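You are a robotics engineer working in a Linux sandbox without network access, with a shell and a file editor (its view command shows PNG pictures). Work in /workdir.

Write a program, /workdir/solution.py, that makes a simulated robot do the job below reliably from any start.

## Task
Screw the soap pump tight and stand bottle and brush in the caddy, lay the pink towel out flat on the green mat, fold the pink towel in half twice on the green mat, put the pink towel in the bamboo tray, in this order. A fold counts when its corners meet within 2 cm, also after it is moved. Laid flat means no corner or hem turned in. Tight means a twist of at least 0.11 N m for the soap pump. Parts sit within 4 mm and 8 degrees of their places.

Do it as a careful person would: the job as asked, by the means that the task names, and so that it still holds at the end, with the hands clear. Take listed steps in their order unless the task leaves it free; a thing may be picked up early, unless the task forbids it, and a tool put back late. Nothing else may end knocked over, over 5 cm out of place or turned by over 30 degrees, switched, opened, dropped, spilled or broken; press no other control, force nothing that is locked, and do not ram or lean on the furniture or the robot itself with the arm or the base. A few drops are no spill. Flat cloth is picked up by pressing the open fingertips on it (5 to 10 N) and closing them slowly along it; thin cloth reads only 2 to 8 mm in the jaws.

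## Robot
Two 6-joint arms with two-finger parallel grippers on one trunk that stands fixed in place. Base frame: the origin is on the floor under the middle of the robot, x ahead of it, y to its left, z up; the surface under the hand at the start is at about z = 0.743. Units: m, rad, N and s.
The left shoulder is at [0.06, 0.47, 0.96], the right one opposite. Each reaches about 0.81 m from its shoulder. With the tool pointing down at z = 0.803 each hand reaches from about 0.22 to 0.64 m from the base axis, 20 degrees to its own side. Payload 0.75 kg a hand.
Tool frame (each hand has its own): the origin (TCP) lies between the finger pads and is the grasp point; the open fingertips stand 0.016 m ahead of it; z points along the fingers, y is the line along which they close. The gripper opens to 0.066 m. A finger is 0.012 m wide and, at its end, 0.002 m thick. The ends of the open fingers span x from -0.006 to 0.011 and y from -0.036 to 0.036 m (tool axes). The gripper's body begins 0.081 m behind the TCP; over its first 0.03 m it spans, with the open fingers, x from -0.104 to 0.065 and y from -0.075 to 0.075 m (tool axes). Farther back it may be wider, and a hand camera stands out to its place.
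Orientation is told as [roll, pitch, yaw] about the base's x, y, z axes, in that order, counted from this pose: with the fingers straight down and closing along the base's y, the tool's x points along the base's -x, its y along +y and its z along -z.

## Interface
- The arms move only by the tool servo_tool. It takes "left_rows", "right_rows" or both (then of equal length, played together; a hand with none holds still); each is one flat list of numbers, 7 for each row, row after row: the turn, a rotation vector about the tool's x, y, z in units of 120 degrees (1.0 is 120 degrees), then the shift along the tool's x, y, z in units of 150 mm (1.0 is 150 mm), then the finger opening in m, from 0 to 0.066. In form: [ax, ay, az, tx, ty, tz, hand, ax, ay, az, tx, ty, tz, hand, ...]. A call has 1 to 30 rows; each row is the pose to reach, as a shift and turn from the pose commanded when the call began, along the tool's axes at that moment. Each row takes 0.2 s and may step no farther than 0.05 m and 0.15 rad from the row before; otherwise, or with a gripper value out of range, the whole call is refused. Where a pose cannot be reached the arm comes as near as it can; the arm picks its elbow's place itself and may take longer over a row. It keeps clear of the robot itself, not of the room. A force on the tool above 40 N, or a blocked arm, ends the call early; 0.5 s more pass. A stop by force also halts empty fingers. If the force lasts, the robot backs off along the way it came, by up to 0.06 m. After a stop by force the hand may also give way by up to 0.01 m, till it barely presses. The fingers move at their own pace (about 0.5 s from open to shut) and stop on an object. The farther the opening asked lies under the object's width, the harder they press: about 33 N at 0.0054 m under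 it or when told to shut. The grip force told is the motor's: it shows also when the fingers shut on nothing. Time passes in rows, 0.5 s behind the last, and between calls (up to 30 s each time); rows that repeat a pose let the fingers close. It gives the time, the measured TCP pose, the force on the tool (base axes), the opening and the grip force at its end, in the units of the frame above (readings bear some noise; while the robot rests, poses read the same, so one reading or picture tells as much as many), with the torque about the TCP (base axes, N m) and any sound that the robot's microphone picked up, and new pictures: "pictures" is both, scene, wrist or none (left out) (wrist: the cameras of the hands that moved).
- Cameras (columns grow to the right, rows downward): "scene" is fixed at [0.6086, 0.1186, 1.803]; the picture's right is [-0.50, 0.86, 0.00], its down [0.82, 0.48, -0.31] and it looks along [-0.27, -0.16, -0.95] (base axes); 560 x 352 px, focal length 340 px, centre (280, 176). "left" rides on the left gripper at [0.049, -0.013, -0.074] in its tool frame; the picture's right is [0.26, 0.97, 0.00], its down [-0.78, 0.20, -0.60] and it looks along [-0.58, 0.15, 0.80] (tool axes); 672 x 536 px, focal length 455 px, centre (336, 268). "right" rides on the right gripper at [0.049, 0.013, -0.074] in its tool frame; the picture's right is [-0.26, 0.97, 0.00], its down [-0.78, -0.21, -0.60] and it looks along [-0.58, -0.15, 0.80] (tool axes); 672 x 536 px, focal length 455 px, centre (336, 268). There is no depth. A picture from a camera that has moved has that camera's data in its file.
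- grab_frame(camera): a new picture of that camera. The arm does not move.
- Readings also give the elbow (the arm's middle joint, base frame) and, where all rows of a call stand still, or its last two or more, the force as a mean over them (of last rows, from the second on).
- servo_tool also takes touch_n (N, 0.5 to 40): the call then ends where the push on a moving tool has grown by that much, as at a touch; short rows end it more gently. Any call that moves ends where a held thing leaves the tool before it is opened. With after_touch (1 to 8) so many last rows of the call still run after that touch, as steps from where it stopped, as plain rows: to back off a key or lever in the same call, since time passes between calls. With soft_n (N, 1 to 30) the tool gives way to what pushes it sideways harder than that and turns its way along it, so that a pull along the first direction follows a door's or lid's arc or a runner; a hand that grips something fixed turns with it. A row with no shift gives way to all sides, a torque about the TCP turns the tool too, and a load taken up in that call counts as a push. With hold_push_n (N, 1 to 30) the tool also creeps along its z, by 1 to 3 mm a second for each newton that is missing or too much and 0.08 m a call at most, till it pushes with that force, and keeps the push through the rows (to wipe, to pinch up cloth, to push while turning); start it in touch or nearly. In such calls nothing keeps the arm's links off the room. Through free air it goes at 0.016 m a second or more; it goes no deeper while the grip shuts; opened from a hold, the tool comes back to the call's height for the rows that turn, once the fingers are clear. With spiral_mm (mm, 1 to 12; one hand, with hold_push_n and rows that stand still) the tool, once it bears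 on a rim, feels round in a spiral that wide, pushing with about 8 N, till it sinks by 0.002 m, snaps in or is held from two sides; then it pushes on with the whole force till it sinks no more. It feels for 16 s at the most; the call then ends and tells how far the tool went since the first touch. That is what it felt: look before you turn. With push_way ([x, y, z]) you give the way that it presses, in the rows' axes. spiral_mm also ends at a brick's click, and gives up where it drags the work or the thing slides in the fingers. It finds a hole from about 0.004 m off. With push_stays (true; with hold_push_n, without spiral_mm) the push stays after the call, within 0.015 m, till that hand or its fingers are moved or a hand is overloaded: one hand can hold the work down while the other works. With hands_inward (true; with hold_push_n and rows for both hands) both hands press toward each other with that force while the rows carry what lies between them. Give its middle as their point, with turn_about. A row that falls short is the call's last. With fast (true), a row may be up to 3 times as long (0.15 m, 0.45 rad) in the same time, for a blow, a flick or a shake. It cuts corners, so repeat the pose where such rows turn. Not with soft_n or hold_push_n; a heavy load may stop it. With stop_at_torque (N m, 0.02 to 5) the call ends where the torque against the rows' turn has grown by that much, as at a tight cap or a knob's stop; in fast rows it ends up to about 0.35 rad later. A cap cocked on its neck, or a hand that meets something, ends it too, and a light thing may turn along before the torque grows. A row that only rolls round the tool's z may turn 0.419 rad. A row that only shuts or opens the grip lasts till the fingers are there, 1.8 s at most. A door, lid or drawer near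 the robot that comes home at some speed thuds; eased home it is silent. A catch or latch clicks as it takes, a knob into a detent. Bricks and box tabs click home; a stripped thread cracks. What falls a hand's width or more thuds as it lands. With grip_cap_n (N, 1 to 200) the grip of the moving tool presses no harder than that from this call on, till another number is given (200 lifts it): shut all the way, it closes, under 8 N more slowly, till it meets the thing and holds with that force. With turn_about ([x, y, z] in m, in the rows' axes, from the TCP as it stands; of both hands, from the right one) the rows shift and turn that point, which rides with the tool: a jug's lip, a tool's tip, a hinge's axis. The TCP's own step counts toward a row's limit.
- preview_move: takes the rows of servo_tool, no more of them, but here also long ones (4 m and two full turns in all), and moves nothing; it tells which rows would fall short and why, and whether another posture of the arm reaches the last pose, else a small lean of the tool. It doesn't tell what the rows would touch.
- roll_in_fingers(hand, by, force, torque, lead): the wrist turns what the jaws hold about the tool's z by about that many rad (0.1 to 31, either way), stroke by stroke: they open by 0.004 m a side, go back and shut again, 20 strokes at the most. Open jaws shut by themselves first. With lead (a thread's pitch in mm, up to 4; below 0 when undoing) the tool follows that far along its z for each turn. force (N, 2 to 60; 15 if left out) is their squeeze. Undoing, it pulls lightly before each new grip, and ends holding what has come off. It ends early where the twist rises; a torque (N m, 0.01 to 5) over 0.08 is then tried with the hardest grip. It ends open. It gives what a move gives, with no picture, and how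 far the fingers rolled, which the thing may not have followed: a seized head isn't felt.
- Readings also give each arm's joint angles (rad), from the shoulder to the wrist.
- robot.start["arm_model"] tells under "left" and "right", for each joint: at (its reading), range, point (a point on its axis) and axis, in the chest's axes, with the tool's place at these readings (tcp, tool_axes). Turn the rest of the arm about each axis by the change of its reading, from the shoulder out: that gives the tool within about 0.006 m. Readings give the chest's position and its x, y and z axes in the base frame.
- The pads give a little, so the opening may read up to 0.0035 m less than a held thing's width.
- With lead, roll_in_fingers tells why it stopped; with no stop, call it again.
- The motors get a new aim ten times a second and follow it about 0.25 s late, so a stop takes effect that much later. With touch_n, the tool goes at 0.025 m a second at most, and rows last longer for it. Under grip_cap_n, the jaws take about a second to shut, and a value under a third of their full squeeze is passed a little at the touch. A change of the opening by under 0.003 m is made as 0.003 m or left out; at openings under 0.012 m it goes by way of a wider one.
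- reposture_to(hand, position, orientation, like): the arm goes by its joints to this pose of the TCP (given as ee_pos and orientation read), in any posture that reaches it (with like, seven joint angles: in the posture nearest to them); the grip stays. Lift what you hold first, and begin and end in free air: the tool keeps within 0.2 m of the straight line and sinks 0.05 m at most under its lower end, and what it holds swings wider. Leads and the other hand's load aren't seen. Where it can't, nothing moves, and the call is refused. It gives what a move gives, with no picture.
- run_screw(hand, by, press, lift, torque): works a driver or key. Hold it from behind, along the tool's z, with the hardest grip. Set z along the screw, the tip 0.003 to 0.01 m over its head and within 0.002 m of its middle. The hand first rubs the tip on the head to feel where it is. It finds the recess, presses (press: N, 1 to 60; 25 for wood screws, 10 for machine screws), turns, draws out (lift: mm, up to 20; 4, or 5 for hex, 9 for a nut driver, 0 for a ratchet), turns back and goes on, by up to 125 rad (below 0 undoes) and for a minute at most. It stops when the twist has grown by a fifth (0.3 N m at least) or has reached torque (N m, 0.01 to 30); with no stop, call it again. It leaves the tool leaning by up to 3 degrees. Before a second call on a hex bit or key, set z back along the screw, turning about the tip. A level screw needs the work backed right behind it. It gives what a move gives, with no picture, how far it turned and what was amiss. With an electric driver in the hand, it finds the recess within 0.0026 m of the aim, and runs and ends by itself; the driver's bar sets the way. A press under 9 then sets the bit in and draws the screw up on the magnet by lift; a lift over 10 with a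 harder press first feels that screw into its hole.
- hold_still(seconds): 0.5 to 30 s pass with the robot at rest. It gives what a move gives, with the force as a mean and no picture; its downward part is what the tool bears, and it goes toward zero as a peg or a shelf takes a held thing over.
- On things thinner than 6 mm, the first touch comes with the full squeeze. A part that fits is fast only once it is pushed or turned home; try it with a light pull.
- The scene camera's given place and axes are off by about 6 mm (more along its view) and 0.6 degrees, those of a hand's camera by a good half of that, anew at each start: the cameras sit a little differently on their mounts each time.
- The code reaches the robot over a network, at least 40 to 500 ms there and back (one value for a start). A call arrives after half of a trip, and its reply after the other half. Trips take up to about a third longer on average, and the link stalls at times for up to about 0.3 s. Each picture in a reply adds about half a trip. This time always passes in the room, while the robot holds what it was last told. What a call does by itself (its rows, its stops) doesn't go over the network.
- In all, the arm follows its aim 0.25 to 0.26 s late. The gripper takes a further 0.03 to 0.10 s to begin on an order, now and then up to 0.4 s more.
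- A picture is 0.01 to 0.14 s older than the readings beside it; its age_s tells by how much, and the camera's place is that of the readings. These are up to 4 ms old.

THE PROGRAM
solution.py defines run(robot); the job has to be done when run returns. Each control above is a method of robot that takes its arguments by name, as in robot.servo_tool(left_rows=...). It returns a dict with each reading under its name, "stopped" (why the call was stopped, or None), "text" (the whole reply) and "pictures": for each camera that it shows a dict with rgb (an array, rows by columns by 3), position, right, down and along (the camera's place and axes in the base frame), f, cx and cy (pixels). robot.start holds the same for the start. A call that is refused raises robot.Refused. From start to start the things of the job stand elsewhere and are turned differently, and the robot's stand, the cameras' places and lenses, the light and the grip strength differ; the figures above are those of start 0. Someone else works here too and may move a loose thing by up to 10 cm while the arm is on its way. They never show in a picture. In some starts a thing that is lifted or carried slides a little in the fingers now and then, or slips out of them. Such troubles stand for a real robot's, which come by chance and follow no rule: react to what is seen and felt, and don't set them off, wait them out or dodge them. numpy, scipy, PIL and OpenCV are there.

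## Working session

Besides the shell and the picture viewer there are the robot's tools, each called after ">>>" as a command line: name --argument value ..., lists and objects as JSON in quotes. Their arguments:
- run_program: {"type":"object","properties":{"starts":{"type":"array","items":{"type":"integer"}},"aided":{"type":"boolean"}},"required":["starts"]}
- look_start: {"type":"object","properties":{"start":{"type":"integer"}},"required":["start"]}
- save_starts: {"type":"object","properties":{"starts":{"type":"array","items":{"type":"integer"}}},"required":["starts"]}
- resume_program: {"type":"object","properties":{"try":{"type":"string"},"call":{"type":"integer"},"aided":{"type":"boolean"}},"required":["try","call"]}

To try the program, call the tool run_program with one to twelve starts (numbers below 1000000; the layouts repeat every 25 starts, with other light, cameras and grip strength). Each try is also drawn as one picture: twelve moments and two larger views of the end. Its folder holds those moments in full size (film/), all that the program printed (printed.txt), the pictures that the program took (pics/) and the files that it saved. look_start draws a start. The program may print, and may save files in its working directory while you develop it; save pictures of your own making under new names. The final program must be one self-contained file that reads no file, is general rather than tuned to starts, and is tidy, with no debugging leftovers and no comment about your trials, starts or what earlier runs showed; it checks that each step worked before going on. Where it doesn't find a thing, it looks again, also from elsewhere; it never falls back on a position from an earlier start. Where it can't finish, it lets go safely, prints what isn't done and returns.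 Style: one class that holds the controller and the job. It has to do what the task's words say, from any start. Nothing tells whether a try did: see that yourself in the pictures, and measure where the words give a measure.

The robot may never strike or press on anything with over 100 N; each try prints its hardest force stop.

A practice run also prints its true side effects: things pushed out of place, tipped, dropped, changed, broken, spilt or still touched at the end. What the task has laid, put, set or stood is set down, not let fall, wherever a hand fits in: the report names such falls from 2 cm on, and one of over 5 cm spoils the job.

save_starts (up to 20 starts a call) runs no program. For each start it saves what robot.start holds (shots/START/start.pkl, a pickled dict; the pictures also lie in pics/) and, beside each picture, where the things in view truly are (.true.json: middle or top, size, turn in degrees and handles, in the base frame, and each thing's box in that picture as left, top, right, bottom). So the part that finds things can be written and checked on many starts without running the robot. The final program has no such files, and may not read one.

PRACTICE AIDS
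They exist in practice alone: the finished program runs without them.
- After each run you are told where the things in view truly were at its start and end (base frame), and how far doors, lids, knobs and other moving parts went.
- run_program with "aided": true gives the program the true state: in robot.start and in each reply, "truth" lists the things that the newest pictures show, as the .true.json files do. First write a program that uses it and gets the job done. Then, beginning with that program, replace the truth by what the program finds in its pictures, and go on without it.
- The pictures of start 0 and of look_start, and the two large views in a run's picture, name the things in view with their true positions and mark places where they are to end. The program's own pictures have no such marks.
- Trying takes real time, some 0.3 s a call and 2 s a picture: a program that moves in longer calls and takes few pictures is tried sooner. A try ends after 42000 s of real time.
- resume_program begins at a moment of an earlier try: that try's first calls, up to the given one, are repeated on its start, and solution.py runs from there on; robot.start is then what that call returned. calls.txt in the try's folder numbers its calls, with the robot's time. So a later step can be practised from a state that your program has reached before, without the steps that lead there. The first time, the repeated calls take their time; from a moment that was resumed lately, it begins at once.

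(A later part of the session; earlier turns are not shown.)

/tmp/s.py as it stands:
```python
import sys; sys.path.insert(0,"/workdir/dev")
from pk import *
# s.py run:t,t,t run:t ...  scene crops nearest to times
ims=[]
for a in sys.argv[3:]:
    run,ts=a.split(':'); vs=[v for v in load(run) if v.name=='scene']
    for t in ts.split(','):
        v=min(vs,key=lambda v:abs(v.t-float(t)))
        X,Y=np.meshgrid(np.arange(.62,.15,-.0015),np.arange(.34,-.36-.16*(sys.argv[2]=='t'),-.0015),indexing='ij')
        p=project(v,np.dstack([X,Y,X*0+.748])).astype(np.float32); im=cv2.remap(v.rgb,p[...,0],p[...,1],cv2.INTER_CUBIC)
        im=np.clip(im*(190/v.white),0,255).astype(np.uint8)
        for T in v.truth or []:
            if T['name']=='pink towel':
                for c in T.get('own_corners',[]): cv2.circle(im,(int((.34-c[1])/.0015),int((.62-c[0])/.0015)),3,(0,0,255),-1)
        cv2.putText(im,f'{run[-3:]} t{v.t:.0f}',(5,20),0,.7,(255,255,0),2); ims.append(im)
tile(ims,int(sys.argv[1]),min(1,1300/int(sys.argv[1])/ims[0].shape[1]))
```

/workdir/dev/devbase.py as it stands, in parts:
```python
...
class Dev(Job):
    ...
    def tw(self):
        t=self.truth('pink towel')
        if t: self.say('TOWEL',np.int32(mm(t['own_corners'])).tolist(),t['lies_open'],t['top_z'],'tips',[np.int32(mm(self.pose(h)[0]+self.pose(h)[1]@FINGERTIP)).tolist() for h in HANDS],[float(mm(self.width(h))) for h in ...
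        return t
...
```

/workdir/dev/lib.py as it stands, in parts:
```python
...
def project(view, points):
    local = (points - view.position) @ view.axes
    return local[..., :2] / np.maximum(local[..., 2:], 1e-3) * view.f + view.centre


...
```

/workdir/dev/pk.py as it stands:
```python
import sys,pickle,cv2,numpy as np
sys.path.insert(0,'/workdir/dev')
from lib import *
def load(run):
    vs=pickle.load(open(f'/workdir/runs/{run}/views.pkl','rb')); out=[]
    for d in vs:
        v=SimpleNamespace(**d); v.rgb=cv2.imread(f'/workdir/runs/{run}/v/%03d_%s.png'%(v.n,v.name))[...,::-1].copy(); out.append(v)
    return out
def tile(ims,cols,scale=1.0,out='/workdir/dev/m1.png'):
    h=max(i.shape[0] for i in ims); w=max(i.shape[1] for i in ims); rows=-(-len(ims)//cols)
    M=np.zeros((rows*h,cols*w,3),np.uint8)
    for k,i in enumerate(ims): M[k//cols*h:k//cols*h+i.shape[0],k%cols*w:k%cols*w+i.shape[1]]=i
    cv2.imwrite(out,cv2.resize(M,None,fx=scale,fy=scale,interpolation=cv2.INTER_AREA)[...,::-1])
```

```bash
cd /workdir/runs; for s in 6 100 101 103 105 107 108; do echo == $s; grep -hE "length|sheet|RETRY|FLAT|flap|heap|FOLD|stopped" 021_start$s/log.txt | grep -v pushed | sed 's/np.False_/F/g;s/np.True_/T/g' | cut -c1-130; done
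```

```text
== 6
[224.8] stroke 3.10 [308.5  32.4 856.3] 31.3 stopped in row 16 (left hand): the torque grew by the amount asked; the commanded pos
[235.3] stroke 0.11 [309.7  30.8 855.6] 30.2 stopped in row 3 (left hand): the torque grew by the amount asked; the commanded pose
[335.4] sheet [ 625.1 -316.8  743. ] [168.5 234.2] area 0.213 [1.97 1.5  1.43 1.19] [F, F] False
[338.4] heap 0 [ 655.6 -223.8    0. ]
[382.6] length 470 width 2.5
[412.7] length 472 width 2.5
[430.3] flap right [ 301.3 -120.7    0. ] [ 0.9985  0.0547 -0.    ]
[455.2] sheet [401.6 -43.1 743. ] [278.6 441.5] area 0.912 [1.78 1.58 1.6  1.64] [True, True] False
[486.1] sheet [422.4 -11.6 743. ] [267.3 444.2] area 0.879 [1.72 1.74 1.44 1.63] [True, True] False
[515.1] sheet [387.4 -20.6 743. ] [272.5 441.4] area 0.911 [1.64 1.69 1.65 1.57] [True, True] False
[545.6] sheet [415. -22. 743.] [258.6 442.4] area 0.853 [1.67 1.63 1.49 1.58] [True, True] False
[575.2] sheet [387.6 -21.3 743. ] [270.  440.9] area 0.870 [1.64 1.45 1.65 1.66] [True, True] False
[600.5] RETRY the towel does not come to lie flat
[614.3] sheet [413. -25. 743.] [262.6 440.4] area 0.870 [1.65 1.68 1.52 1.5 ] [True, True] False
== 100
[  9.7] sheet [ 592.8 -281.4  743. ] [158.2 252.8] area 0.214 [1.95 1.72 1.5  1.22] [F, F] False
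[ 14.2] heap 0 [ 583.4 -180.     0. ]
[ 68.6] length 482 width 2.5
[108.8] length 447 width 2.6
[148.1] length 477 width 2.5
[169.8] flap right [ 330.7 -134.     0. ] [ 0.7585  0.6517 -0.    ]
[201.8] sheet [414.9 -42.9 743. ] [302.2 445.9] area 1.021 [2.1  1.72 1.75 1.75] [False, True] False
[238.2] sheet [405.9 -23.4 743. ] [301.5 441.4] area 1.006 [1.73 1.8  1.68 1.47] [True, True] True
[238.2] FLAT 0.97
[277.6] sheet [339.2 -22.7 743. ] [155.4 442.8] area 0.518 [1.73 1.75 1.66 1.68] [True, True] False
[277.6] FOLD1 [[-11, 12, 2], [0, -3, 14]]
[326.3] sheet [329.2 -22.  743. ] [164.3 233.6] area 0.284 [1.71 1.89 1.92 1.66] [F, F] False
[326.3] FOLD2 25.2 [[0, 0, 0], [0, -4, 12], [-7, -14, 18], [3, -25, 26]]
[377.1] sheet [327.8 -44.9 743. ] [161.7 227.8] area 0.259 [1.66 1.81 2.01 1.71] [F, F] False
[426.9] sheet [329.  -48.6 743. ] [162.3 237.4] area 0.278 [1.72 1.99 1.98 1.82] [F, F] False
== 101
[  7.7] sheet [ 687.4 -253.   743. ] [159.6 242.9] area 0.209 [1.59 1.65 1.81 1.62] [F, F] False
[ 10.9] heap 0 [ 686.  -148.1    0. ]
[ 50.3] length 507 width 2.5
[ 67.8] flap left [304.  38.   0.] [ 0.9803 -0.1973 -0.    ]
[ 92.2] sheet [396.2 -22.6 743. ] [297.2 438.3] area 0.966 [1.38 1.74 2.01 1.7 ] [True, False] False
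[120.2] sheet [381.6 -10.8 743. ] [291.7 443.2] area 0.924 [1.55 1.67 1.74 1.68] [True, True] False
[148.1] sheet [408.5 -17.5 743. ] [301.1 442.2] area 0.993 [1.73 1.8  1.74 1.45] [True, True] False
[175.0] sheet [394.3 -20.2 743. ] [279.7 443.1] area 0.937 [1.59 1.7  1.68 1.62] [True, True] False
[203.1] sheet [417.  -17.8 743. ] [265.1 442.8] area 0.883 [1.67 1.74 1.54 1.39] [True, True] False
[226.6] RETRY the towel does not come to lie flat
[239.3] sheet [399.2 -13.9 743. ] [282.6 443.1] area 0.926 [1.52 1.5  1.73 1.7 ] [True, True] False
[267.7] sheet [404.8 -19.4 743. ] [287.3 438.6] area 0.930 [1.68 1.72 1.64 1.71] [True, True] False
[294.4] sheet [392.3 -16.3 743. ] [272.5 442.9] area 0.919 [1.49 1.62 1.69 1.72] [True, True] False
[322.1] sheet [411.8 -18.1 743. ] [273.1 441.6] area 0.911 [1.71 1.68 1.68 1.65] [True, True] False
[349.4] sheet [397.5 -17.1 743. ] [266.7 439.8] area 0.862 [1.57 1.42 1.75 1.78] [True, True] False
[377.0] sheet [408.9 -21.1 743. ] [279.7 442.6] area 0.925 [1.66 1.69 1.64 1.72] [True, True] False
[400.1] RETRY the towel does not come to lie flat
[412.8] sheet [396. -13. 743.] [276.7 440.4] area 0.914 [1.54 1.51 1.74 1.75] [True, True] False
[440.9] sheet [407.9 -20.8 743. ] [297.8 443.3] area 0.992 [1.69 1.69 1.76 1.58] [True, True] True
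[440.9] FLAT 0.97
[470.5] sheet [343.6 -21.6 743. ] [161.3 441.6] area 0.529 [1.7  1.78 1.66 1.6 ] [True, True] False
[470.5] FOLD1 [[-8, 8, 14], [5, -5, 19]]
[506.5] sheet [331. -26. 743.] [161.6 228.3] area 0.270 [1.62 1.72 1.7  1.72] [F, F] False
[506.5] FOLD2 16.0 [[0, 0, 0], [-1, -5, 6], [-2, 11, 8], [6, 3, 23]]
== 103
[  8.9] sheet [ 623.1 -273.6  743. ] [169.2 243.6] area 0.213 [1.62 1.67 1.59 1.16] [F, F] False
[ 12.9] heap 0 [ 623.2 -170.5    0. ]
[ 62.4] length 472 width 1.9
[ 97.5] length 463 width 2.5
[117.3] flap right [ 322. -134.    0.] [ 0.9832  0.1824 -0.    ]
[145.1] sheet [414.1 -28.4 743. ] [279.8 428.8] area 0.856 [1.72 1.18 1.8  1.76] [False, True] False
[179.7] sheet [411.1 -17.9 743. ] [271.7 438.9] area 0.901 [1.82 1.72 1.53 1.76] [True, True] False
[212.9] sheet [407.5 -23.8 743. ] [294.1 439.7] area 0.967 [1.62 1.74 1.72 1.76] [True, True] False
[246.7] sheet [407. -18. 743.] [292.4 437.7] area 0.938 [1.71 1.83 1.48 1.61] [True, True] False
[280.7] sheet [401.6 -21.7 743. ] [288.9 439.5] area 0.958 [1.72 1.74 1.78 1.77] [True, True] True
[280.7] FLAT 0.95
[316.5] sheet [334.1 -18.  743. ] [156.1 440.9] area 0.503 [1.62 1.74 1.69 1.77] [True, True] False
[316.5] FOLD1 [[-12, 8, 11], [-2, 0, 8]]
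[336.2] right 19 at [ 314.9 -211.3  764.4] err [  0.9 -34.6 -11.8] F [-1.9, -2.0, 4.1] w 50.2 stopped in row 9 (right hand): the f
[361.4] sheet [329.9 -30.1 743. ] [154.3 235.2] area 0.268 [1.65 1.8  1.89 1.83] [F, F] False
[361.4] FOLD2 32.8 [[0, 0, 0], [0, -5, 5], [4, -8, 9], [20, -26, 14]]
[407.1] sheet [321. -51. 743.] [153.5 234.3] area 0.262 [1.65 1.85 1.71 2.05] [F, F] False
[454.6] sheet [327.9 -39.9 743. ] [151.  232.5] area 0.257 [1.66 1.81 1.87 1.85] [F, F] False
== 105
[  9.0] sheet [ 634.1 -232.7  743. ] [151.3 235.8] area 0.201 [1.76 1.29 1.73 1.41] [F, F] False
[ 13.1] heap 0 [ 615.4 -133.2    0. ]
[ 61.8] length 509 width 0.0
[ 88.9] length 508 width 3.7
[109.4] flap left [340.7  46.    0. ] [ 0.9334 -0.3588 -0.    ]
[138.4] sheet [359.1 -27.6 743. ] [295.7 409.4] area 0.852 [1.14 1.75 1.7  1.76] [F, True] False
[173.3] sheet [395.  -31.6 743. ] [301.5 411.7] area 0.937 [1.65 1.72 1.64 1.56] [True, True] False
[183.4] left 19 at [262.1 138.  763.6] err [-25.9  -5.9  -6.8] F [-0.4, -0.2, 2.3] w 30.4 stopped in row 11 (left hand): the force
[183.4] right 19 at [ 295.7 -218.8  763.9] err [-18.7   2.4  -6.5] F [2.0, 1.9, 4.6] w 31.3 stopped in row 11 (left hand): the for
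[207.6] sheet [378.3 -25.4 743. ] [298.9 426.7] area 0.972 [1.63 1.76 1.86 1.71] [True, True] False
[241.9] sheet [408.5 -31.3 743. ] [295.3 437.1] area 0.952 [1.74 1.73 1.65 1.62] [True, True] True
[275.2] sheet [385.3 -15.7 743. ] [279.9 442.1] area 0.941 [1.76 1.67 1.61 1.72] [True, True] True
[275.2] FLAT 0.93
[311.8] sheet [318.7 -13.9 743. ] [157.3 443.7] area 0.515 [1.73 1.73 1.64 1.71] [True, True] False
[311.8] FOLD1 [[-29, 8, 2], [-3, 2, 17]]
[355.8] sheet [312.6 -25.6 743. ] [154.7 230.3] area 0.259 [1.66 1.57 1.83 1.75] [F, F] False
[355.8] FOLD2 27.7 [[0, 0, 0], [-7, 3, 6], [-5, 19, 11], [20, 9, 20]]
[403.8] sheet [328.6 -46.7 743. ] [150.3 232.7] area 0.258 [1.65 1.76 1.85 1.81] [F, F] False
[450.6] sheet [324.2 -42.4 743. ] [152.6 232.9] area 0.264 [1.74 1.79 1.81 1.84] [F, F] False
== 107
[  8.3] sheet [ 637.  -235.2  743. ] [151.6 231.1] area 0.196 [1.72 1.31 1.75 1.46] [F, F] False
[ 12.0] heap 0 [ 631.6 -135.1    0. ]
[ 56.2] length 463 width 2.6
[ 87.2] length 461 width 2.3
[105.3] flap left [288.  98.   0.] [ 0.9904 -0.1384 -0.    ]
[130.3] sheet [410.7  58.5 743. ] [289.1 425.9] area 0.540 [0.96 1.73 1.14 1.46] [False, F] False
[133.8] heap 0 [347.7 -87.5   0. ]
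[170.4] length 414 width 2.6
[200.7] length 475 width 2.3
[218.8] flap left [344.7 115.3   0. ] [ 0.7671 -0.6415 -0.    ]
[245.7] sheet [401.9  54.  743. ] [279.9 440. ] area 0.927 [1.63 2.14 1.69 1.74] [False, True] False
[274.6] sheet [407.9  29.2 743. ] [276.5 440.7] area 0.914 [1.77 1.82 1.56 1.59] [True, True] False
[302.8] sheet [403.7  32.5 743. ] [297.2 439.1] area 0.964 [1.49 1.68 1.77 1.72] [True, True] True
[302.8] FLAT 0.94
[333.6] sheet [336.3  32.3 743. ] [153.6 444.8] area 0.502 [1.57 1.75 1.61 1.72] [True, True] False
[333.6] FOLD1 [[3, 4, 18], [15, 2, 17]]
[371.6] sheet [321.  -37.3 743. ] [169.3 230.3] area 0.290 [1.77 1.88 1.72 1.8 ] [F, F] False
[371.6] FOLD2 37.6 [[0, 0, 0], [-22, -9, 2], [11, 1, 6], [11, 9, 12]]
[391.0] right 2 at [ 330.6 -144.7  781.3] err [ 0.2 -2.4  7.1] F [-1.9, -3.2, 5.0] w 65.5 stopped in row 2 (right hand): the force
[415.1] sheet [324. -26. 743.] [163.6 232.3] area 0.276 [1.74 2.05 1.96 1.85] [F, F] False
[457.5] sheet [326.  -33.2 743. ] [161.6 230.6] area 0.266 [1.8  2.13 1.96 1.86] [F, F] False
== 108
[  8.7] sheet [ 629.8 -257.8  743. ] [153.7 234.5] area 0.198 [1.73 1.46 1.59 1.34] [F, F] False
[ 12.2] heap 0 [ 595.6 -161.3    0. ]
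[ 52.3] length 495 width 2.2
[ 71.1] flap right [ 380. -188.    0.] [ 0.9554  0.2952 -0.    ]
[ 77.2] right 19 at [ 401.  -175.3  762.2] err [-24.8  -5.1  -8.2] F [4.1, 4.7, 0.2] w 35.1 stopped in row 10 (right hand): the fo
[ 98.1] sheet [410.5 -33.2 743. ] [265.  440.9] area 0.838 [1.76 1.47 2.05 1.66] [True, False] False
[128.7] sheet [409. -16. 743.] [294.9 434.3] area 0.961 [1.69 1.64 1.75 1.72] [True, True] False
[161.1] sheet [407.2 -19.6 743. ] [286.2 441.6] area 0.952 [1.66 1.74 1.64 1.69] [True, True] False
[192.6] sheet [399.3 -18.1 743. ] [273.4 441.8] area 0.910 [1.52 1.56 1.71 1.72] [True, True] False
[224.9] sheet [410.5 -16.2 743. ] [275.9 441.3] area 0.898 [1.72 1.75 1.38 1.64] [True, True] False
[252.1] RETRY the towel does not come to lie flat
[266.2] sheet [392.6 -14.6 743. ] [279.  440.2] area 0.925 [1.42 1.67 1.73 1.73] [True, True] False
[297.8] sheet [407.2 -17.7 743. ] [283.2 442.9] area 0.945 [1.7  1.75 1.67 1.64] [True, True] False
[329.0] sheet [380.6 -18.5 743. ] [268.7 444.8] area 0.903 [1.58 1.67 1.72 1.7 ] [True, True] False
[361.1] sheet [407.2 -21.9 743. ] [279.9 442.4] area 0.939 [1.66 1.73 1.67 1.63] [True, True] False
[392.4] sheet [393. -19. 743.] [268.8 440.8] area 0.887 [1.52 1.62 1.75 1.76] [True, True] False
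[423.9] sheet [410.3 -12.9 743. ] [272.4 444.5] area 0.900 [1.6  1.66 1.63 1.61] [True, True] False
[450.4] RETRY the towel does not come to lie flat
[464.2] sheet [405. -23. 743.] [294.9 440.4] area 0.938 [1.45 1.63 1.69 1.74] [True, True] False
```

```bash
cd /workdir/dev; python3 /tmp/s.py 4 m 021_start6:455,486,515,545 021_start101:92,120,148,175 021_start108:128,161,192,224
```

```text
(no output)
```

View /workdir/dev/m1.png

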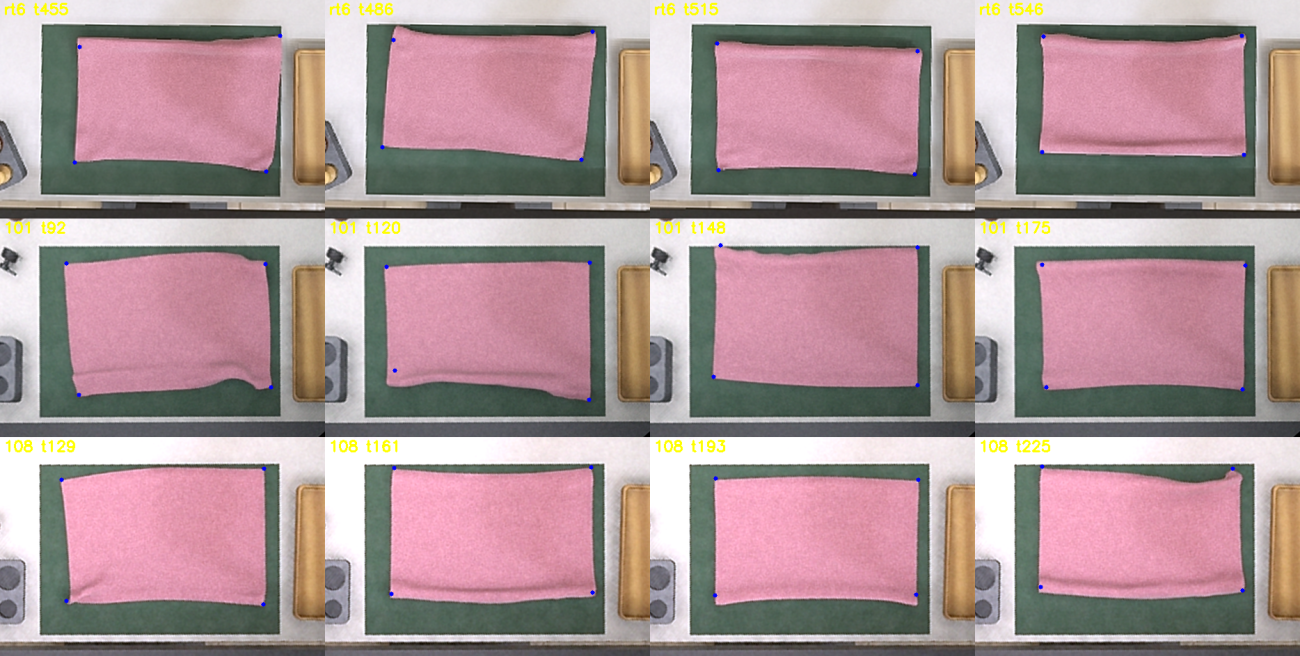

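```bash
cd /workdir/dev; cat pk.py; python3 - <<'E'
import sys; sys.path.insert(0,"/workdir/dev")
from pk import *
ims=[]
for run,t0 in (('021_start105',275),('021_start103',280),('021_start107',302)):
    vs=[v for v in load(run) if v.name!='scene' and v.t>t0][:2]
    for v in vs:
        im=v.rgb.copy(); cv2.putText(im,f'{run} t{v.t:.0f} {v.name}',(5,20),0,.7,(255,255,0),2); ims.append(im)
tile(ims,3,.65)
E
```

```text
import sys,pickle,cv2,numpy as np
sys.path.insert(0,'/workdir/dev')
from lib import *
def load(run):
    vs=pickle.load(open(f'/workdir/runs/{run}/views.pkl','rb')); out=[]
    for d in vs:
        v=SimpleNamespace(**d); v.rgb=cv2.imread(f'/workdir/runs/{run}/v/%03d_%s.png'%(v.n,v.name))[...,::-1].copy(); out.append(v)
    return out
def tile(ims,cols,scale=1.0,out='/workdir/dev/m1.png'):
    h=max(i.shape[0] for i in ims); w=max(i.shape[1] for i in ims); rows=-(-len(ims)//cols)
    M=np.zeros((rows*h,cols*w,3),np.uint8)
    for k,i in enumerate(ims): M[k//cols*h:k//cols*h+i.shape[0],k%cols*w:k%cols*w+i.shape[1]]=i
    cv2.imwrite(out,cv2.resize(M,None,fx=scale,fy=scale,interpolation=cv2.INTER_AREA)[...,::-1])
```

View /workdir/dev/m1.png

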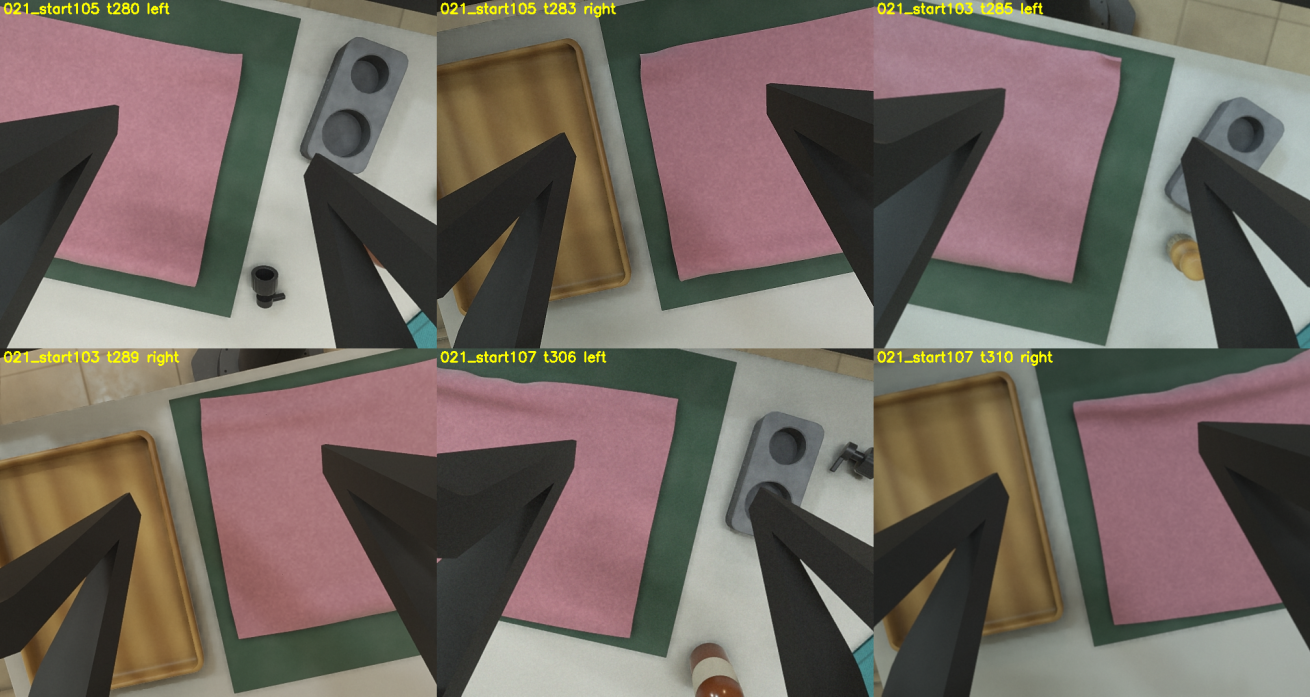

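```bash
cd /workdir/runs; awk '{t=substr($0,2,5)+0} t>450 && t<580' 021_start6/log.txt | grep -E "TOWEL|width|pushed" | cut -c1-215
```

```text
[455.2] TOWEL [[270, 179, 746], [518, 169, 746], [542, -264, 746], [250, -233, 746]] 0.9 0.773 tips [[268, 585, 1059], [268, -585, 1063]] [40.0, 40.0]
[466.0] pushed [[13.2, -1.8, -1.5], [15.0, 0.8, -1.0]] [[17.8, -6.1, 9.1], [16.0, 3.2, 6.9]] left joints allow a turn about the tool's z of: [1.92, -4.014] | right joints allow a turn about the tool's z of: [4.189, 
[469.2] width [4.7, 9.0] [[-2.2, -0.1, -4.6], [4.3, 3.1, 19.4]]
[469.2] TOWEL [[282, 186, 746], [499, 162, 770], [515, -258, 797], [267, -245, 746]] 0.84 0.811 tips [[501, 151, 771], [514, -242, 796]] [4.7, 9.0]
[473.5] TOWEL [[185, 219, 830], [200, 190, 1051], [198, -241, 1051], [184, -213, 795]] 0.12 1.082 tips [[201, 182, 1051], [198, -223, 1049]] [4.3, 8.6]
[477.8] TOWEL [[303, 216, 746], [501, 189, 753], [502, -240, 754], [273, -212, 747]] 0.76 0.783 tips [[503, 178, 753], [501, -223, 753]] [4.3, 8.6]
[486.1] TOWEL [[303, 216, 746], [533, 192, 747], [552, -236, 746], [275, -213, 746]] 0.88 0.767 tips [[269, 584, 1060], [268, -585, 1060]] [40.0, 39.6]
[496.6] pushed [[-0.4, 1.0, -1.7], [0.4, 0.1, -1.1]] [[-10.2, 6.1, 7.4], [-6.4, -3.2, 8.3]] left joints allow a turn about the tool's z of: [2.269, -3.84] | right joints allow a turn about the tool's z of: [3.491, -
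[499.1] width [9.0, 4.3] [[-0.0, 0.9, 3.8], [-0.1, -0.7, 5.5]]
[499.1] TOWEL [[347, 210, 781], [533, 192, 747], [552, -236, 746], [322, -212, 784]] 0.79 0.803 tips [[354, 195, 780], [326, -200, 782]] [9.0, 4.3]
[502.9] TOWEL [[593, 192, 1042], [603, 192, 800], [606, -239, 789], [596, -236, 1044]] 0.14 1.068 tips [[600, 177, 1047], [598, -226, 1046]] [9.0, 4.3]
[507.4] TOWEL [[286, 196, 756], [526, 196, 746], [510, -237, 746], [288, -234, 757]] 0.84 0.777 tips [[294, 182, 755], [291, -221, 755]] [8.6, 4.3]
[515.1] TOWEL [[253, 193, 753], [526, 196, 746], [510, -237, 746], [245, -231, 747]] 0.9 0.772 tips [[268, 584, 1064], [270, -586, 1062]] [40.0, 40.3]
[526.1] pushed [[12.0, -3.0, -1.1], [12.7, 2.8, -0.5]] [[16.9, -6.5, 8.4], [14.7, 4.2, 7.4]] left joints allow a turn about the tool's z of: [1.92, -4.014] | right joints allow a turn about the tool's z of: [4.014, 
[528.9] width [5.0, 4.3] [[4.4, -2.2, 13.9], [2.8, 2.0, 15.1]]
[528.9] TOWEL [[265, 199, 750], [497, 192, 793], [480, -230, 792], [263, -238, 746]] 0.83 0.823 tips [[497, 175, 790], [480, -219, 792]] [5.0, 4.3]
[533.0] TOWEL [[201, 191, 807], [199, 197, 1048], [198, -233, 1051], [193, -244, 828]] 0.11 1.082 tips [[198, 183, 1044], [198, -222, 1050]] [5.0, 4.0]
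[537.4] TOWEL [[292, 197, 747], [510, 195, 762], [500, -237, 751], [288, -240, 746]] 0.78 0.789 tips [[511, 179, 760], [499, -227, 751]] [5.0, 4.0]
[545.6] TOWEL [[293, 196, 747], [541, 193, 746], [543, -235, 747], [286, -240, 746]] 0.83 0.773 tips [[268, 584, 1060], [273, -588, 1062]] [40.0, 40.0]
[556.4] pushed [[-1.8, -1.5, -1.5], [-0.6, 1.2, -1.6]] [[-9.2, 5.8, 7.3], [-12.4, -8.3, 11.7]] left joints allow a turn about the tool's z of: [2.269, -3.665] | right joints allow a turn about the tool's z of: [3.66
[559.2] width [4.0, 9.0] [[1.8, -1.0, 6.6], [-0.6, -2.8, 6.5]]
[559.2] TOWEL [[338, 188, 784], [541, 193, 746], [542, -236, 747], [324, -242, 782]] 0.74 0.811 tips [[341, 178, 783], [332, -222, 782]] [4.0, 9.0]
[562.9] TOWEL [[595, 189, 1046], [602, 201, 817], [603, -232, 792], [590, -241, 1040]] 0.14 1.074 tips [[598, 177, 1047], [596, -225, 1046]] [4.0, 9.4]
[567.5] TOWEL [[294, 191, 753], [512, 201, 746], [506, -231, 746], [284, -243, 752]] 0.8 0.778 tips [[298, 181, 750], [291, -224, 752]] [4.0, 9.0]
[575.2] TOWEL [[246, 183, 746], [512, 202, 746], [506, -231, 746], [252, -239, 746]] 0.85 0.773 tips [[265, 581, 1054], [271, -585, 1066]] [40.0, 39.6]
```

```bash
cd /workdir/dev; python3 /tmp/s.py 4 m 021_start102:70,105 021_start104:113,144 021_start106:98,127,249,279 021_start107:102,130 021_start101:65,92; cp m1.png m2.png; python3 /tmp/s.py 4 m 021_start6:427,455 021_start100:166,202 021_start103:114,145 021_start105:106,138 021_start107:216,245 021_start108:68,98
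```

```text
(no output)
```

View /workdir/dev/m2.png

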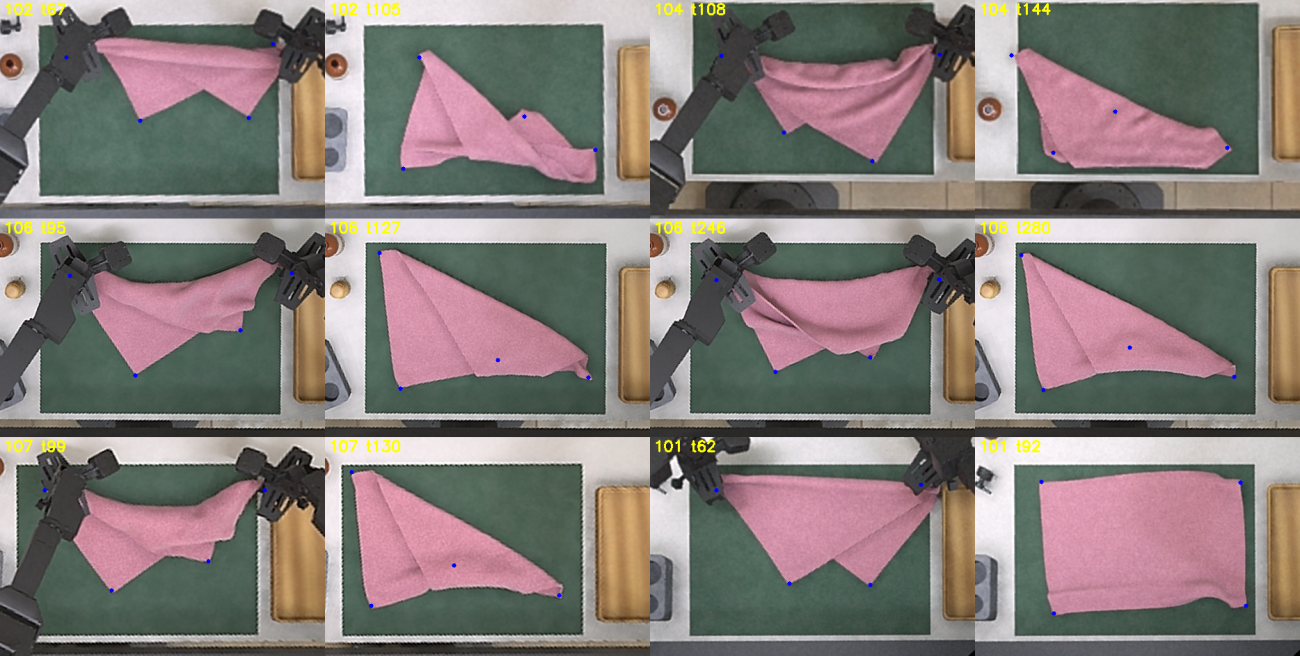

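View /workdir/dev/m1.png

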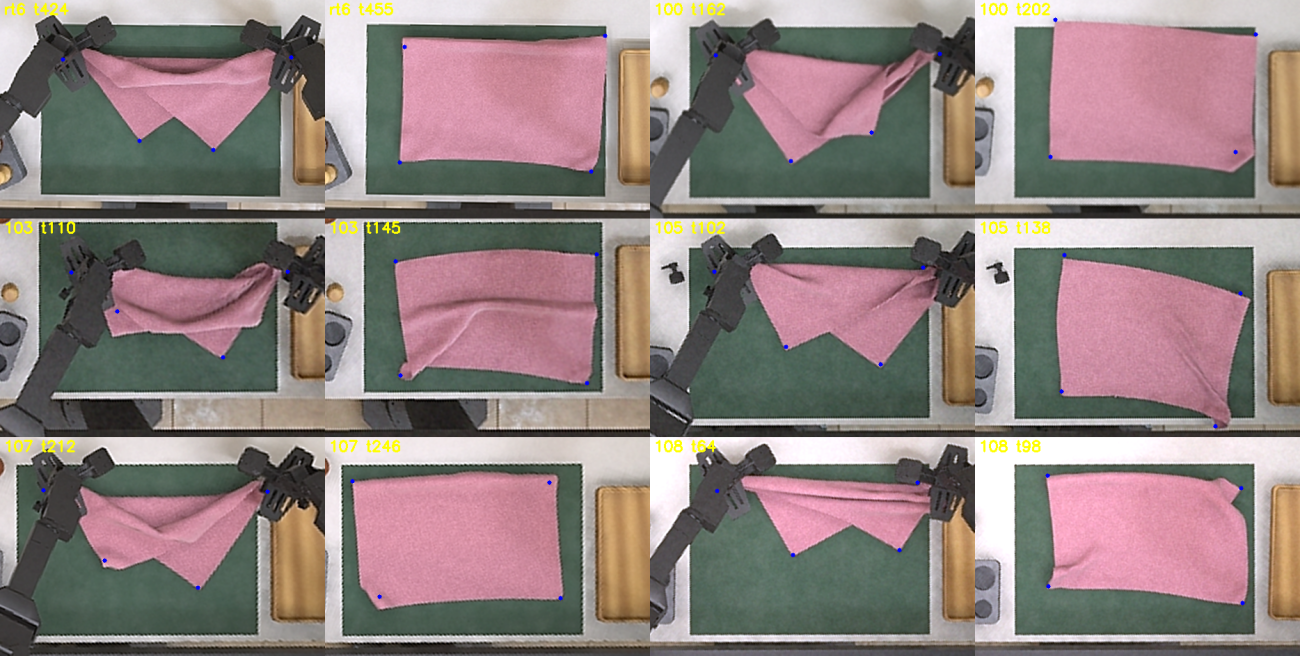

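```bash
cd /workdir/runs; for s in 100 102 103 105 107 101; do echo == $s; sed -n '/FLAT/,$p' 021_start$s/log.txt | grep -E "TOWEL|option|FOLD|MOVED|corner|base|spine|width" | sed -E 's/TOWEL //; s/\], \[/|/g; s/\[\[//g; s/\]\]//g; s/, / /g' | cut -c1-150; done | head -120
```

```text
== 100
[247.4] corners 270.5 198.3|258.8 -238.0|563.8 193.5|556.6 -242.4
[247.4] 278 197 748|565 184 746|559 -236 751|266 -239 746 0.97 0.765 tips 378 188 1002|368 -237 1000 [65.7 66.0]
[263.3] width [6.4 7.3] -3.0 0.6 -5.2|0.9 2.6 12.0
[263.3] 282 197 747|534 182 773|533 -228 800|281 -240 746 0.93 0.8 tips 528 173 772|525 -219 788 [6.4 7.3]
[268.6] 282 197 748|324 190 763|314 -229 770|279 -240 746 0.49 0.785 tips 318 180 761|307 -218 758 [6.3 7.3]
[277.6] 282 197 748|282 194 762|267 -228 748|278 -240 746 0.49 0.764 tips 269 582 1059|267 -582 1061 [35.2 34.9]
[277.6] FOLD1 -11 12 2|0 -3 14
[288.3] option across (0.054 0.2 0.025)
[291.5] corner [ 261.9 -237.5  743. ]
[304.0] width [4.4] 1.9 2.2 9.4
[304.0] 282 197 748|282 194 762|278 -201 802|295 -208 796 0.47 0.805 tips 264 585 1059|324 -188 791 [66.0 4.4]
[308.6] 274 94 748|275 91 762|277 -160 949|294 -182 941 0.33 0.949 tips 263 585 1059|325 -165 937 [66.0 4.4]
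[308.6] base [266.2  96.4 743. ] [154.1 157. ] [0.0312 0.9995 0.    ]
[315.0] 274 94 748|275 90 762|273 73 783|287 49 788 0.27 0.788 tips 263 585 1059|317 55 772 [66.0 4.4]
[326.3] 274 94 748|274 90 760|267 80 766|277 69 774 0.27 0.788 tips 271 583 1062|268 -583 1058 [66.0 34.7]
[326.3] FOLD2 25.2 0 0 0|0 -4 12|-7 -14 18|3 -25 26
[337.4] option stack (0.066 0.25 0)
[341.4] spine [ 327.5 -130.7  743. ] [330.4 -75.8 764. ]
[354.1] width [13.9] 1.8 1.1 8.6
[354.1] 273 89 747|272 86 758|266 73 764|276 61 772 0.23 0.828 tips 266 586 1062|342 -75 796 [66.0 13.9]
[358.7] 285 100 780|295 109 793|284 145 820|289 147 841 0.09 1.013 tips 266 586 1062|337 103 984 [66.0 13.8]
[360.8] 277 70 800|287 81 813|274 116 840|279 119 861 0.09 1.032 tips 266 586 1063|332 78 1002 [66.0 13.8]
[365.6] 271 20 746|270 39 747|267 64 746|270 50 766 0.23 0.8 tips 266 586 1063|331 -99 771 [66.0 13.9]
[377.1] 271 20 746|271 39 747|268 57 747|271 40 770 0.25 0.79 tips 269 586 1062|268 -582 1061 [66.0 66.0]
[377.1] MOVED 37.1 0 0 0|0 19 1|-3 37 1|0 20 24
[389.0] option stack (0.05 0.33 0)
[392.8] spine [ 321.7 -145.2  743. ] [ 324.5 -107.   764. ]
[405.1] width [8.9] 0.9 0.8 8.4
[405.1] 271 21 746|271 40 747|268 56 749|272 35 771 0.23 0.828 tips 267 585 1064|327 -106 798 [66.0 8.9]
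[409.7] 256 25 770|260 65 785|267 87 811|270 95 837 0.08 1.01 tips 267 585 1064|335 72 983 [66.0 8.9]
[411.4] 249 45 785|258 73 801|264 85 829|267 89 854 0.08 1.027 tips 267 585 1064|333 62 999 [66.0 8.9]
[416.2] 244 30 748|259 56 750|265 37 761|268 35 773 0.25 0.798 tips 267 585 1065|331 -117 769 [66.0 9.0]
[426.9] 244 30 748|259 56 750|265 37 761|266 33 773 0.27 0.791 tips 269 585 1062|267 -583 1058 [66.0 50.3]
[426.9] MOVED 30.0 0 0 0|15 26 2|21 7 13|22 3 25
[438.9] option stack (0.066 0.75 1)
[442.7] spine [ 344.5 -158.5  743. ] [ 340.4 -123.7  759. ]
[455.5] width [8.3] -0.6 -2.3 4.1
[455.5] 245 30 748|259 56 749|265 37 761|266 27 774 0.26 0.808 tips 268 586 1064|342 -126 790 [66.0 8.3]
[460.1] 256 6 779|251 51 777|267 60 801|265 85 831 0.1 1.004 tips 268 586 1065|319 54 987 [66.0 8.3]
[461.9] 261 21 791|257 77 791|275 80 815|280 97 844 0.1 1.018 tips 268 586 1065|330 58 1001 [66.0 8.3]
[466.7] 259 16 746|253 60 746|271 57 776|278 42 776 0.26 0.784 tips 268 586 1065|330 -122 766 [66.0 8.5]
== 102
[300.1] corners 270.0 212.8|241.8 -224.7|563.1 202.1|539.3 -230.4
[300.1] 271 211 748|558 196 749|533 -232 746|239 -224 746 0.99 0.754 tips 375 203 996|350 -230 998 [65.9 65.8]
[313.5] width [4.6 3.8] -2.6 -0.5 -4.0|-0.3 1.9 6.2
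[313.5] 274 212 748|530 189 784|501 -223 786|249 -225 746 0.94 0.802 tips 529 182 773|505 -208 782 [4.6 3.8]
[317.8] 274 212 748|316 202 771|285 -218 762|250 -225 746 0.51 0.782 tips 316 193 759|291 -204 759 [4.6 3.8]
[325.4] 274 212 748|286 208 753|240 -215 758|249 -225 746 0.52 0.765 tips 271 586 1062|268 -583 1060 [35.4 34.9]
[325.4] FOLD1 -9 10 12|12 -4 5
[333.4] option across (0.066 0.17 0.03)
[336.5] corner [ 245.  -221.3  743. ]
[346.6] width [8.0] 1.1 -1.5 3.6
[346.6] 274 212 748|286 208 753|250 -182 815|267 -200 778 0.48 0.815 tips 267 583 1063|305 -173 784 [65.9 8.0]
[349.8] 256 58 749|268 55 752|251 -167 961|265 -187 932 0.3 0.962 tips 267 583 1063|308 -166 934 [65.9 8.0]
[349.8] base [254.9  59.6 743. ] [157.6 123.2] [-0.  1.  0.]
[354.1] 256 58 749|268 56 752|254 4 799|270 -16 769 0.27 0.809 tips 266 583 1063|309 8 772 [65.9 8.0]
[363.7] 256 58 748|267 57 752|253 58 765|262 47 778 0.27 0.784 tips 267 585 1059|269 -584 1060 [65.9 35.0]
[363.7] FOLD2 14.2 0 0 0|11 -1 4|-3 0 17|6 -11 30
[373.2] option stack (0.05 0.33 0)
[376.7] spine [ 325.2 -158.8  743. ] [ 326.5 -120.6  764. ]
[387.4] width [8.0] 4.0 -1.1 8.6
[387.4] 254 54 748|265 53 752|253 52 766|262 40 776 0.24 0.821 tips 273 589 1069|337 -121 795 [65.9 8.0]
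[390.9] 250 50 773|271 57 777|261 71 786|270 83 805 0.08 1.005 tips 273 588 1070|330 61 981 [65.9 8.0]
[391.9] 253 65 792|272 77 797|263 88 808|271 98 827 0.1 1.025 tips 273 588 1070|327 65 1001 [65.9 8.0]
[396.0] 257 41 748|277 48 747|271 65 751|276 61 772 0.25 0.794 tips 273 588 1070|332 -117 770 [65.9 8.0]
[404.9] 257 41 748|277 48 747|271 65 751|275 60 772 0.26 0.787 tips 264 582 1055|270 -585 1062 [65.9 49.8]
[404.9] MOVED 27.8 0 0 0|-20 -7 1|-6 17 4|-2 12 25
[414.5] option stack (0.066 0.75 1)
[417.9] spine [ 330.9 -153.7  743. ] [ 332.7 -118.7  759. ]
[428.9] width [8.8] -1.5 -5.2 0.7
[428.9] 258 41 748|277 47 748|272 62 753|275 55 772 0.25 0.806 tips 266 582 1065|335 -121 786 [65.9 8.8]
[432.5] 260 61 795|279 76 798|273 84 795|275 93 814 0.1 1.009 tips 266 582 1065|340 61 989 [65.9 8.8]
[433.8] 242 66 810|262 77 811|256 85 808|257 95 827 0.1 1.021 tips 266 582 1065|328 63 1002 [65.9 8.8]
[438.0] 244 44 749|266 58 748|260 66 755|262 61 774 0.24 0.788 tips 266 582 1065|328 -117 762 [65.9 9.1]
[448.3] 244 44 748|266 58 748|260 66 755|262 62 772 0.25 0.785 tips 271 586 1061|267 -583 1059 [65.9 65.9]
[448.3] MOVED 27.2 0 0 0|22 14 0|16 22 7|18 18 24
[457.7] option stack (0.066 0.25 0)
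[461.4] spine [ 323.  -148.8  743. ] [323.  -93.9 764. ]
== 103
[288.7] corners 259.6 201.1|253.2 -231.2|540.8 196.3|544.6 -244.1
[288.7] 265 193 759|536 192 746|542 -244 746|253 -229 746 0.95 0.765 tips 353 189 996|357 -229 995 [65.7 65.9]
[303.0] width [6.1 6.3] -3.4 0.9 -4.7|3.5 3.5 19.1
[303.0] 269 199 756|509 187 771|518 -234 797|268 -236 747 0.91 0.808 tips 505 176 771|513 -219 795 [6.1 6.3]
[307.8] 269 199 756|312 201 759|305 -229 762|268 -236 746 0.49 0.779 tips 307 190 758|302 -214 760 [6.1 6.3]
[316.5] 268 199 754|266 199 762|255 -228 757|267 -236 746 0.5 0.767 tips 271 582 1061|268 -582 1058 [35.0 35.3]
[316.5] FOLD1 -12 8 11|-2 0 8
[326.0] option across (0.066 0.17 0.03)
[329.3] corner [ 253.8 -231.2  743. ]
[341.5] width [6.5] 2.4 1.9 12.1
[341.5] 269 198 755|269 193 760|262 -227 804|281 -225 792 0.49 0.809 tips 266 586 1060|314 -206 790 [65.9 6.5]
[345.4] 265 84 754|265 79 760|261 -176 957|279 -177 942 0.32 0.957 tips 266 586 1060|312 -164 935 [65.9 6.5]
[345.4] base [258.5  86.8 743. ] [151.5 149.5] [-0.  1.  0.]
[350.9] 265 84 754|265 79 760|260 34 791|278 27 779 0.26 0.799 tips 266 586 1060|313 34 772 [65.9 6.5]
[361.4] 265 84 754|265 79 759|269 76 763|285 58 768 0.26 0.79 tips 270 584 1062|270 -584 1060 [65.9 34.8]
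[361.4] FOLD2 32.8 0 0 0|0 -5 5|4 -8 9|20 -26 14
[371.8] option stack (0.05 0.33 0)
[375.5] spine [ 327.4 -140.4  743. ] [ 329.8 -102.1  764. ]
[387.1] width [8.0] -0.3 -0.7 4.8
[387.1] 263 82 752|264 77 757|268 73 762|285 52 768 0.24 0.815 tips 271 590 1066|335 -108 791 [65.9 8.0]
[391.2] 272 65 757|274 85 772|276 98 788|293 105 818 0.08 1.003 tips 271 590 1066|340 75 981 [65.9 8.0]
[392.9] 257 63 781|260 82 797|261 90 812|279 95 842 0.08 1.025 tips 271 590 1066|328 62 1003 [65.9 8.0]
[397.3] 255 46 748|257 55 754|261 65 760|274 41 768 0.25 0.808 tips 271 590 1066|329 -118 768 [65.9 8.0]
[407.1] 255 46 748|257 55 754|261 65 760|274 41 768 0.27 0.801 tips 268 587 1062|268 -585 1059 [65.9 50.2]
[407.1] MOVED 27.3 0 0 0|2 9 6|6 19 12|19 -5 20
[417.8] option stack (0.066 0.75 1)
[421.4] spine [ 327.8 -158.6  743. ] [ 327.8 -123.6  759. ]
[433.2] width [8.6] -2.8 -3.6 4.6
[433.2] 255 46 749|256 54 755|261 64 760|274 40 768 0.25 0.807 tips 268 584 1065|324 -128 787 [65.9 8.6]
[437.5] 261 68 782|259 83 788|265 87 791|270 102 827 0.09 1.007 tips 268 584 1066|325 56 986 [65.9 8.6]
[439.1] 266 73 796|265 88 802|270 91 805|275 103 841 0.09 1.02 tips 267 584 1066|331 56 999 [65.9 8.6]
[443.6] 267 64 748|267 70 754|272 78 759|271 52 768 0.25 0.782 tips 267 584 1066|329 -121 762 [65.9 8.6]
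[454.6] 267 64 748|267 71 754|272 78 759|271 53 768 0.25 0.783 tips 270 589 1057|267 -584 1061 [65.9 65.5]
[454.6] MOVED 25.0 0 0 0|0 7 6|5 14 11|4 -11 20
[465.0] option stack (0.066 0.25 0)
== 105
[283.3] corners 243.0 202.9|250.0 -231.9|527.2 207.3|526.7 -234.0
[283.3] 523 201 746|250 198 746|255 -228 747|527 -233 747 0.93 0.769 tips 346 197 1000|346 -229 1001 [65.5 66.0]
[298.3] width [6.5 5.8] 3.7 -2.5 18.0|2.1 2.6 17.9
[298.3] 509 197 794|259 204 746|270 -233 746|503 -227 795 0.9 0.821 tips 498 184 795|495 -210 795 [6.5 5.8]
```

```bash
cd /workdir/dev; python3 - <<'E'
import sys; sys.path.insert(0,"/workdir/dev")
from pk import *
ims=[]
for run,t0 in (('021_start102',364),('021_start103',362),('021_start100',327),('021_start105',356)):
    vs=[v for v in load(run) if v.name=='left' and v.t>t0][:3]
    for v in vs:
        T=[t for t in v.truth if t['name']=='pink towel'][0]; C=np.array(T['own_corners']); p=project(v,C); im=v.rgb.copy()
        c=np.int32(np.clip(p.mean(0),[130,100],[542,436])); im=cv2.resize(im[c[1]-100:c[1]+100,c[0]-130:c[0]+130],None,fx=1.65,fy=1.65,interpolation=cv2.INTER_CUBIC)
        for k,q in enumerate(p): cv2.putText(im,str(k),tuple(np.int32((q-c+[130,100])*1.65)+[-4,4]),0,.4,(0,0,255),1)
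        cv2.putText(im,f'{run[-3:]} t{v.t:.0f}',(5,20),0,.7,(255,255,0),2); ims.append(im)
tile(ims,3,1)
E
```

```text
(no output)
```

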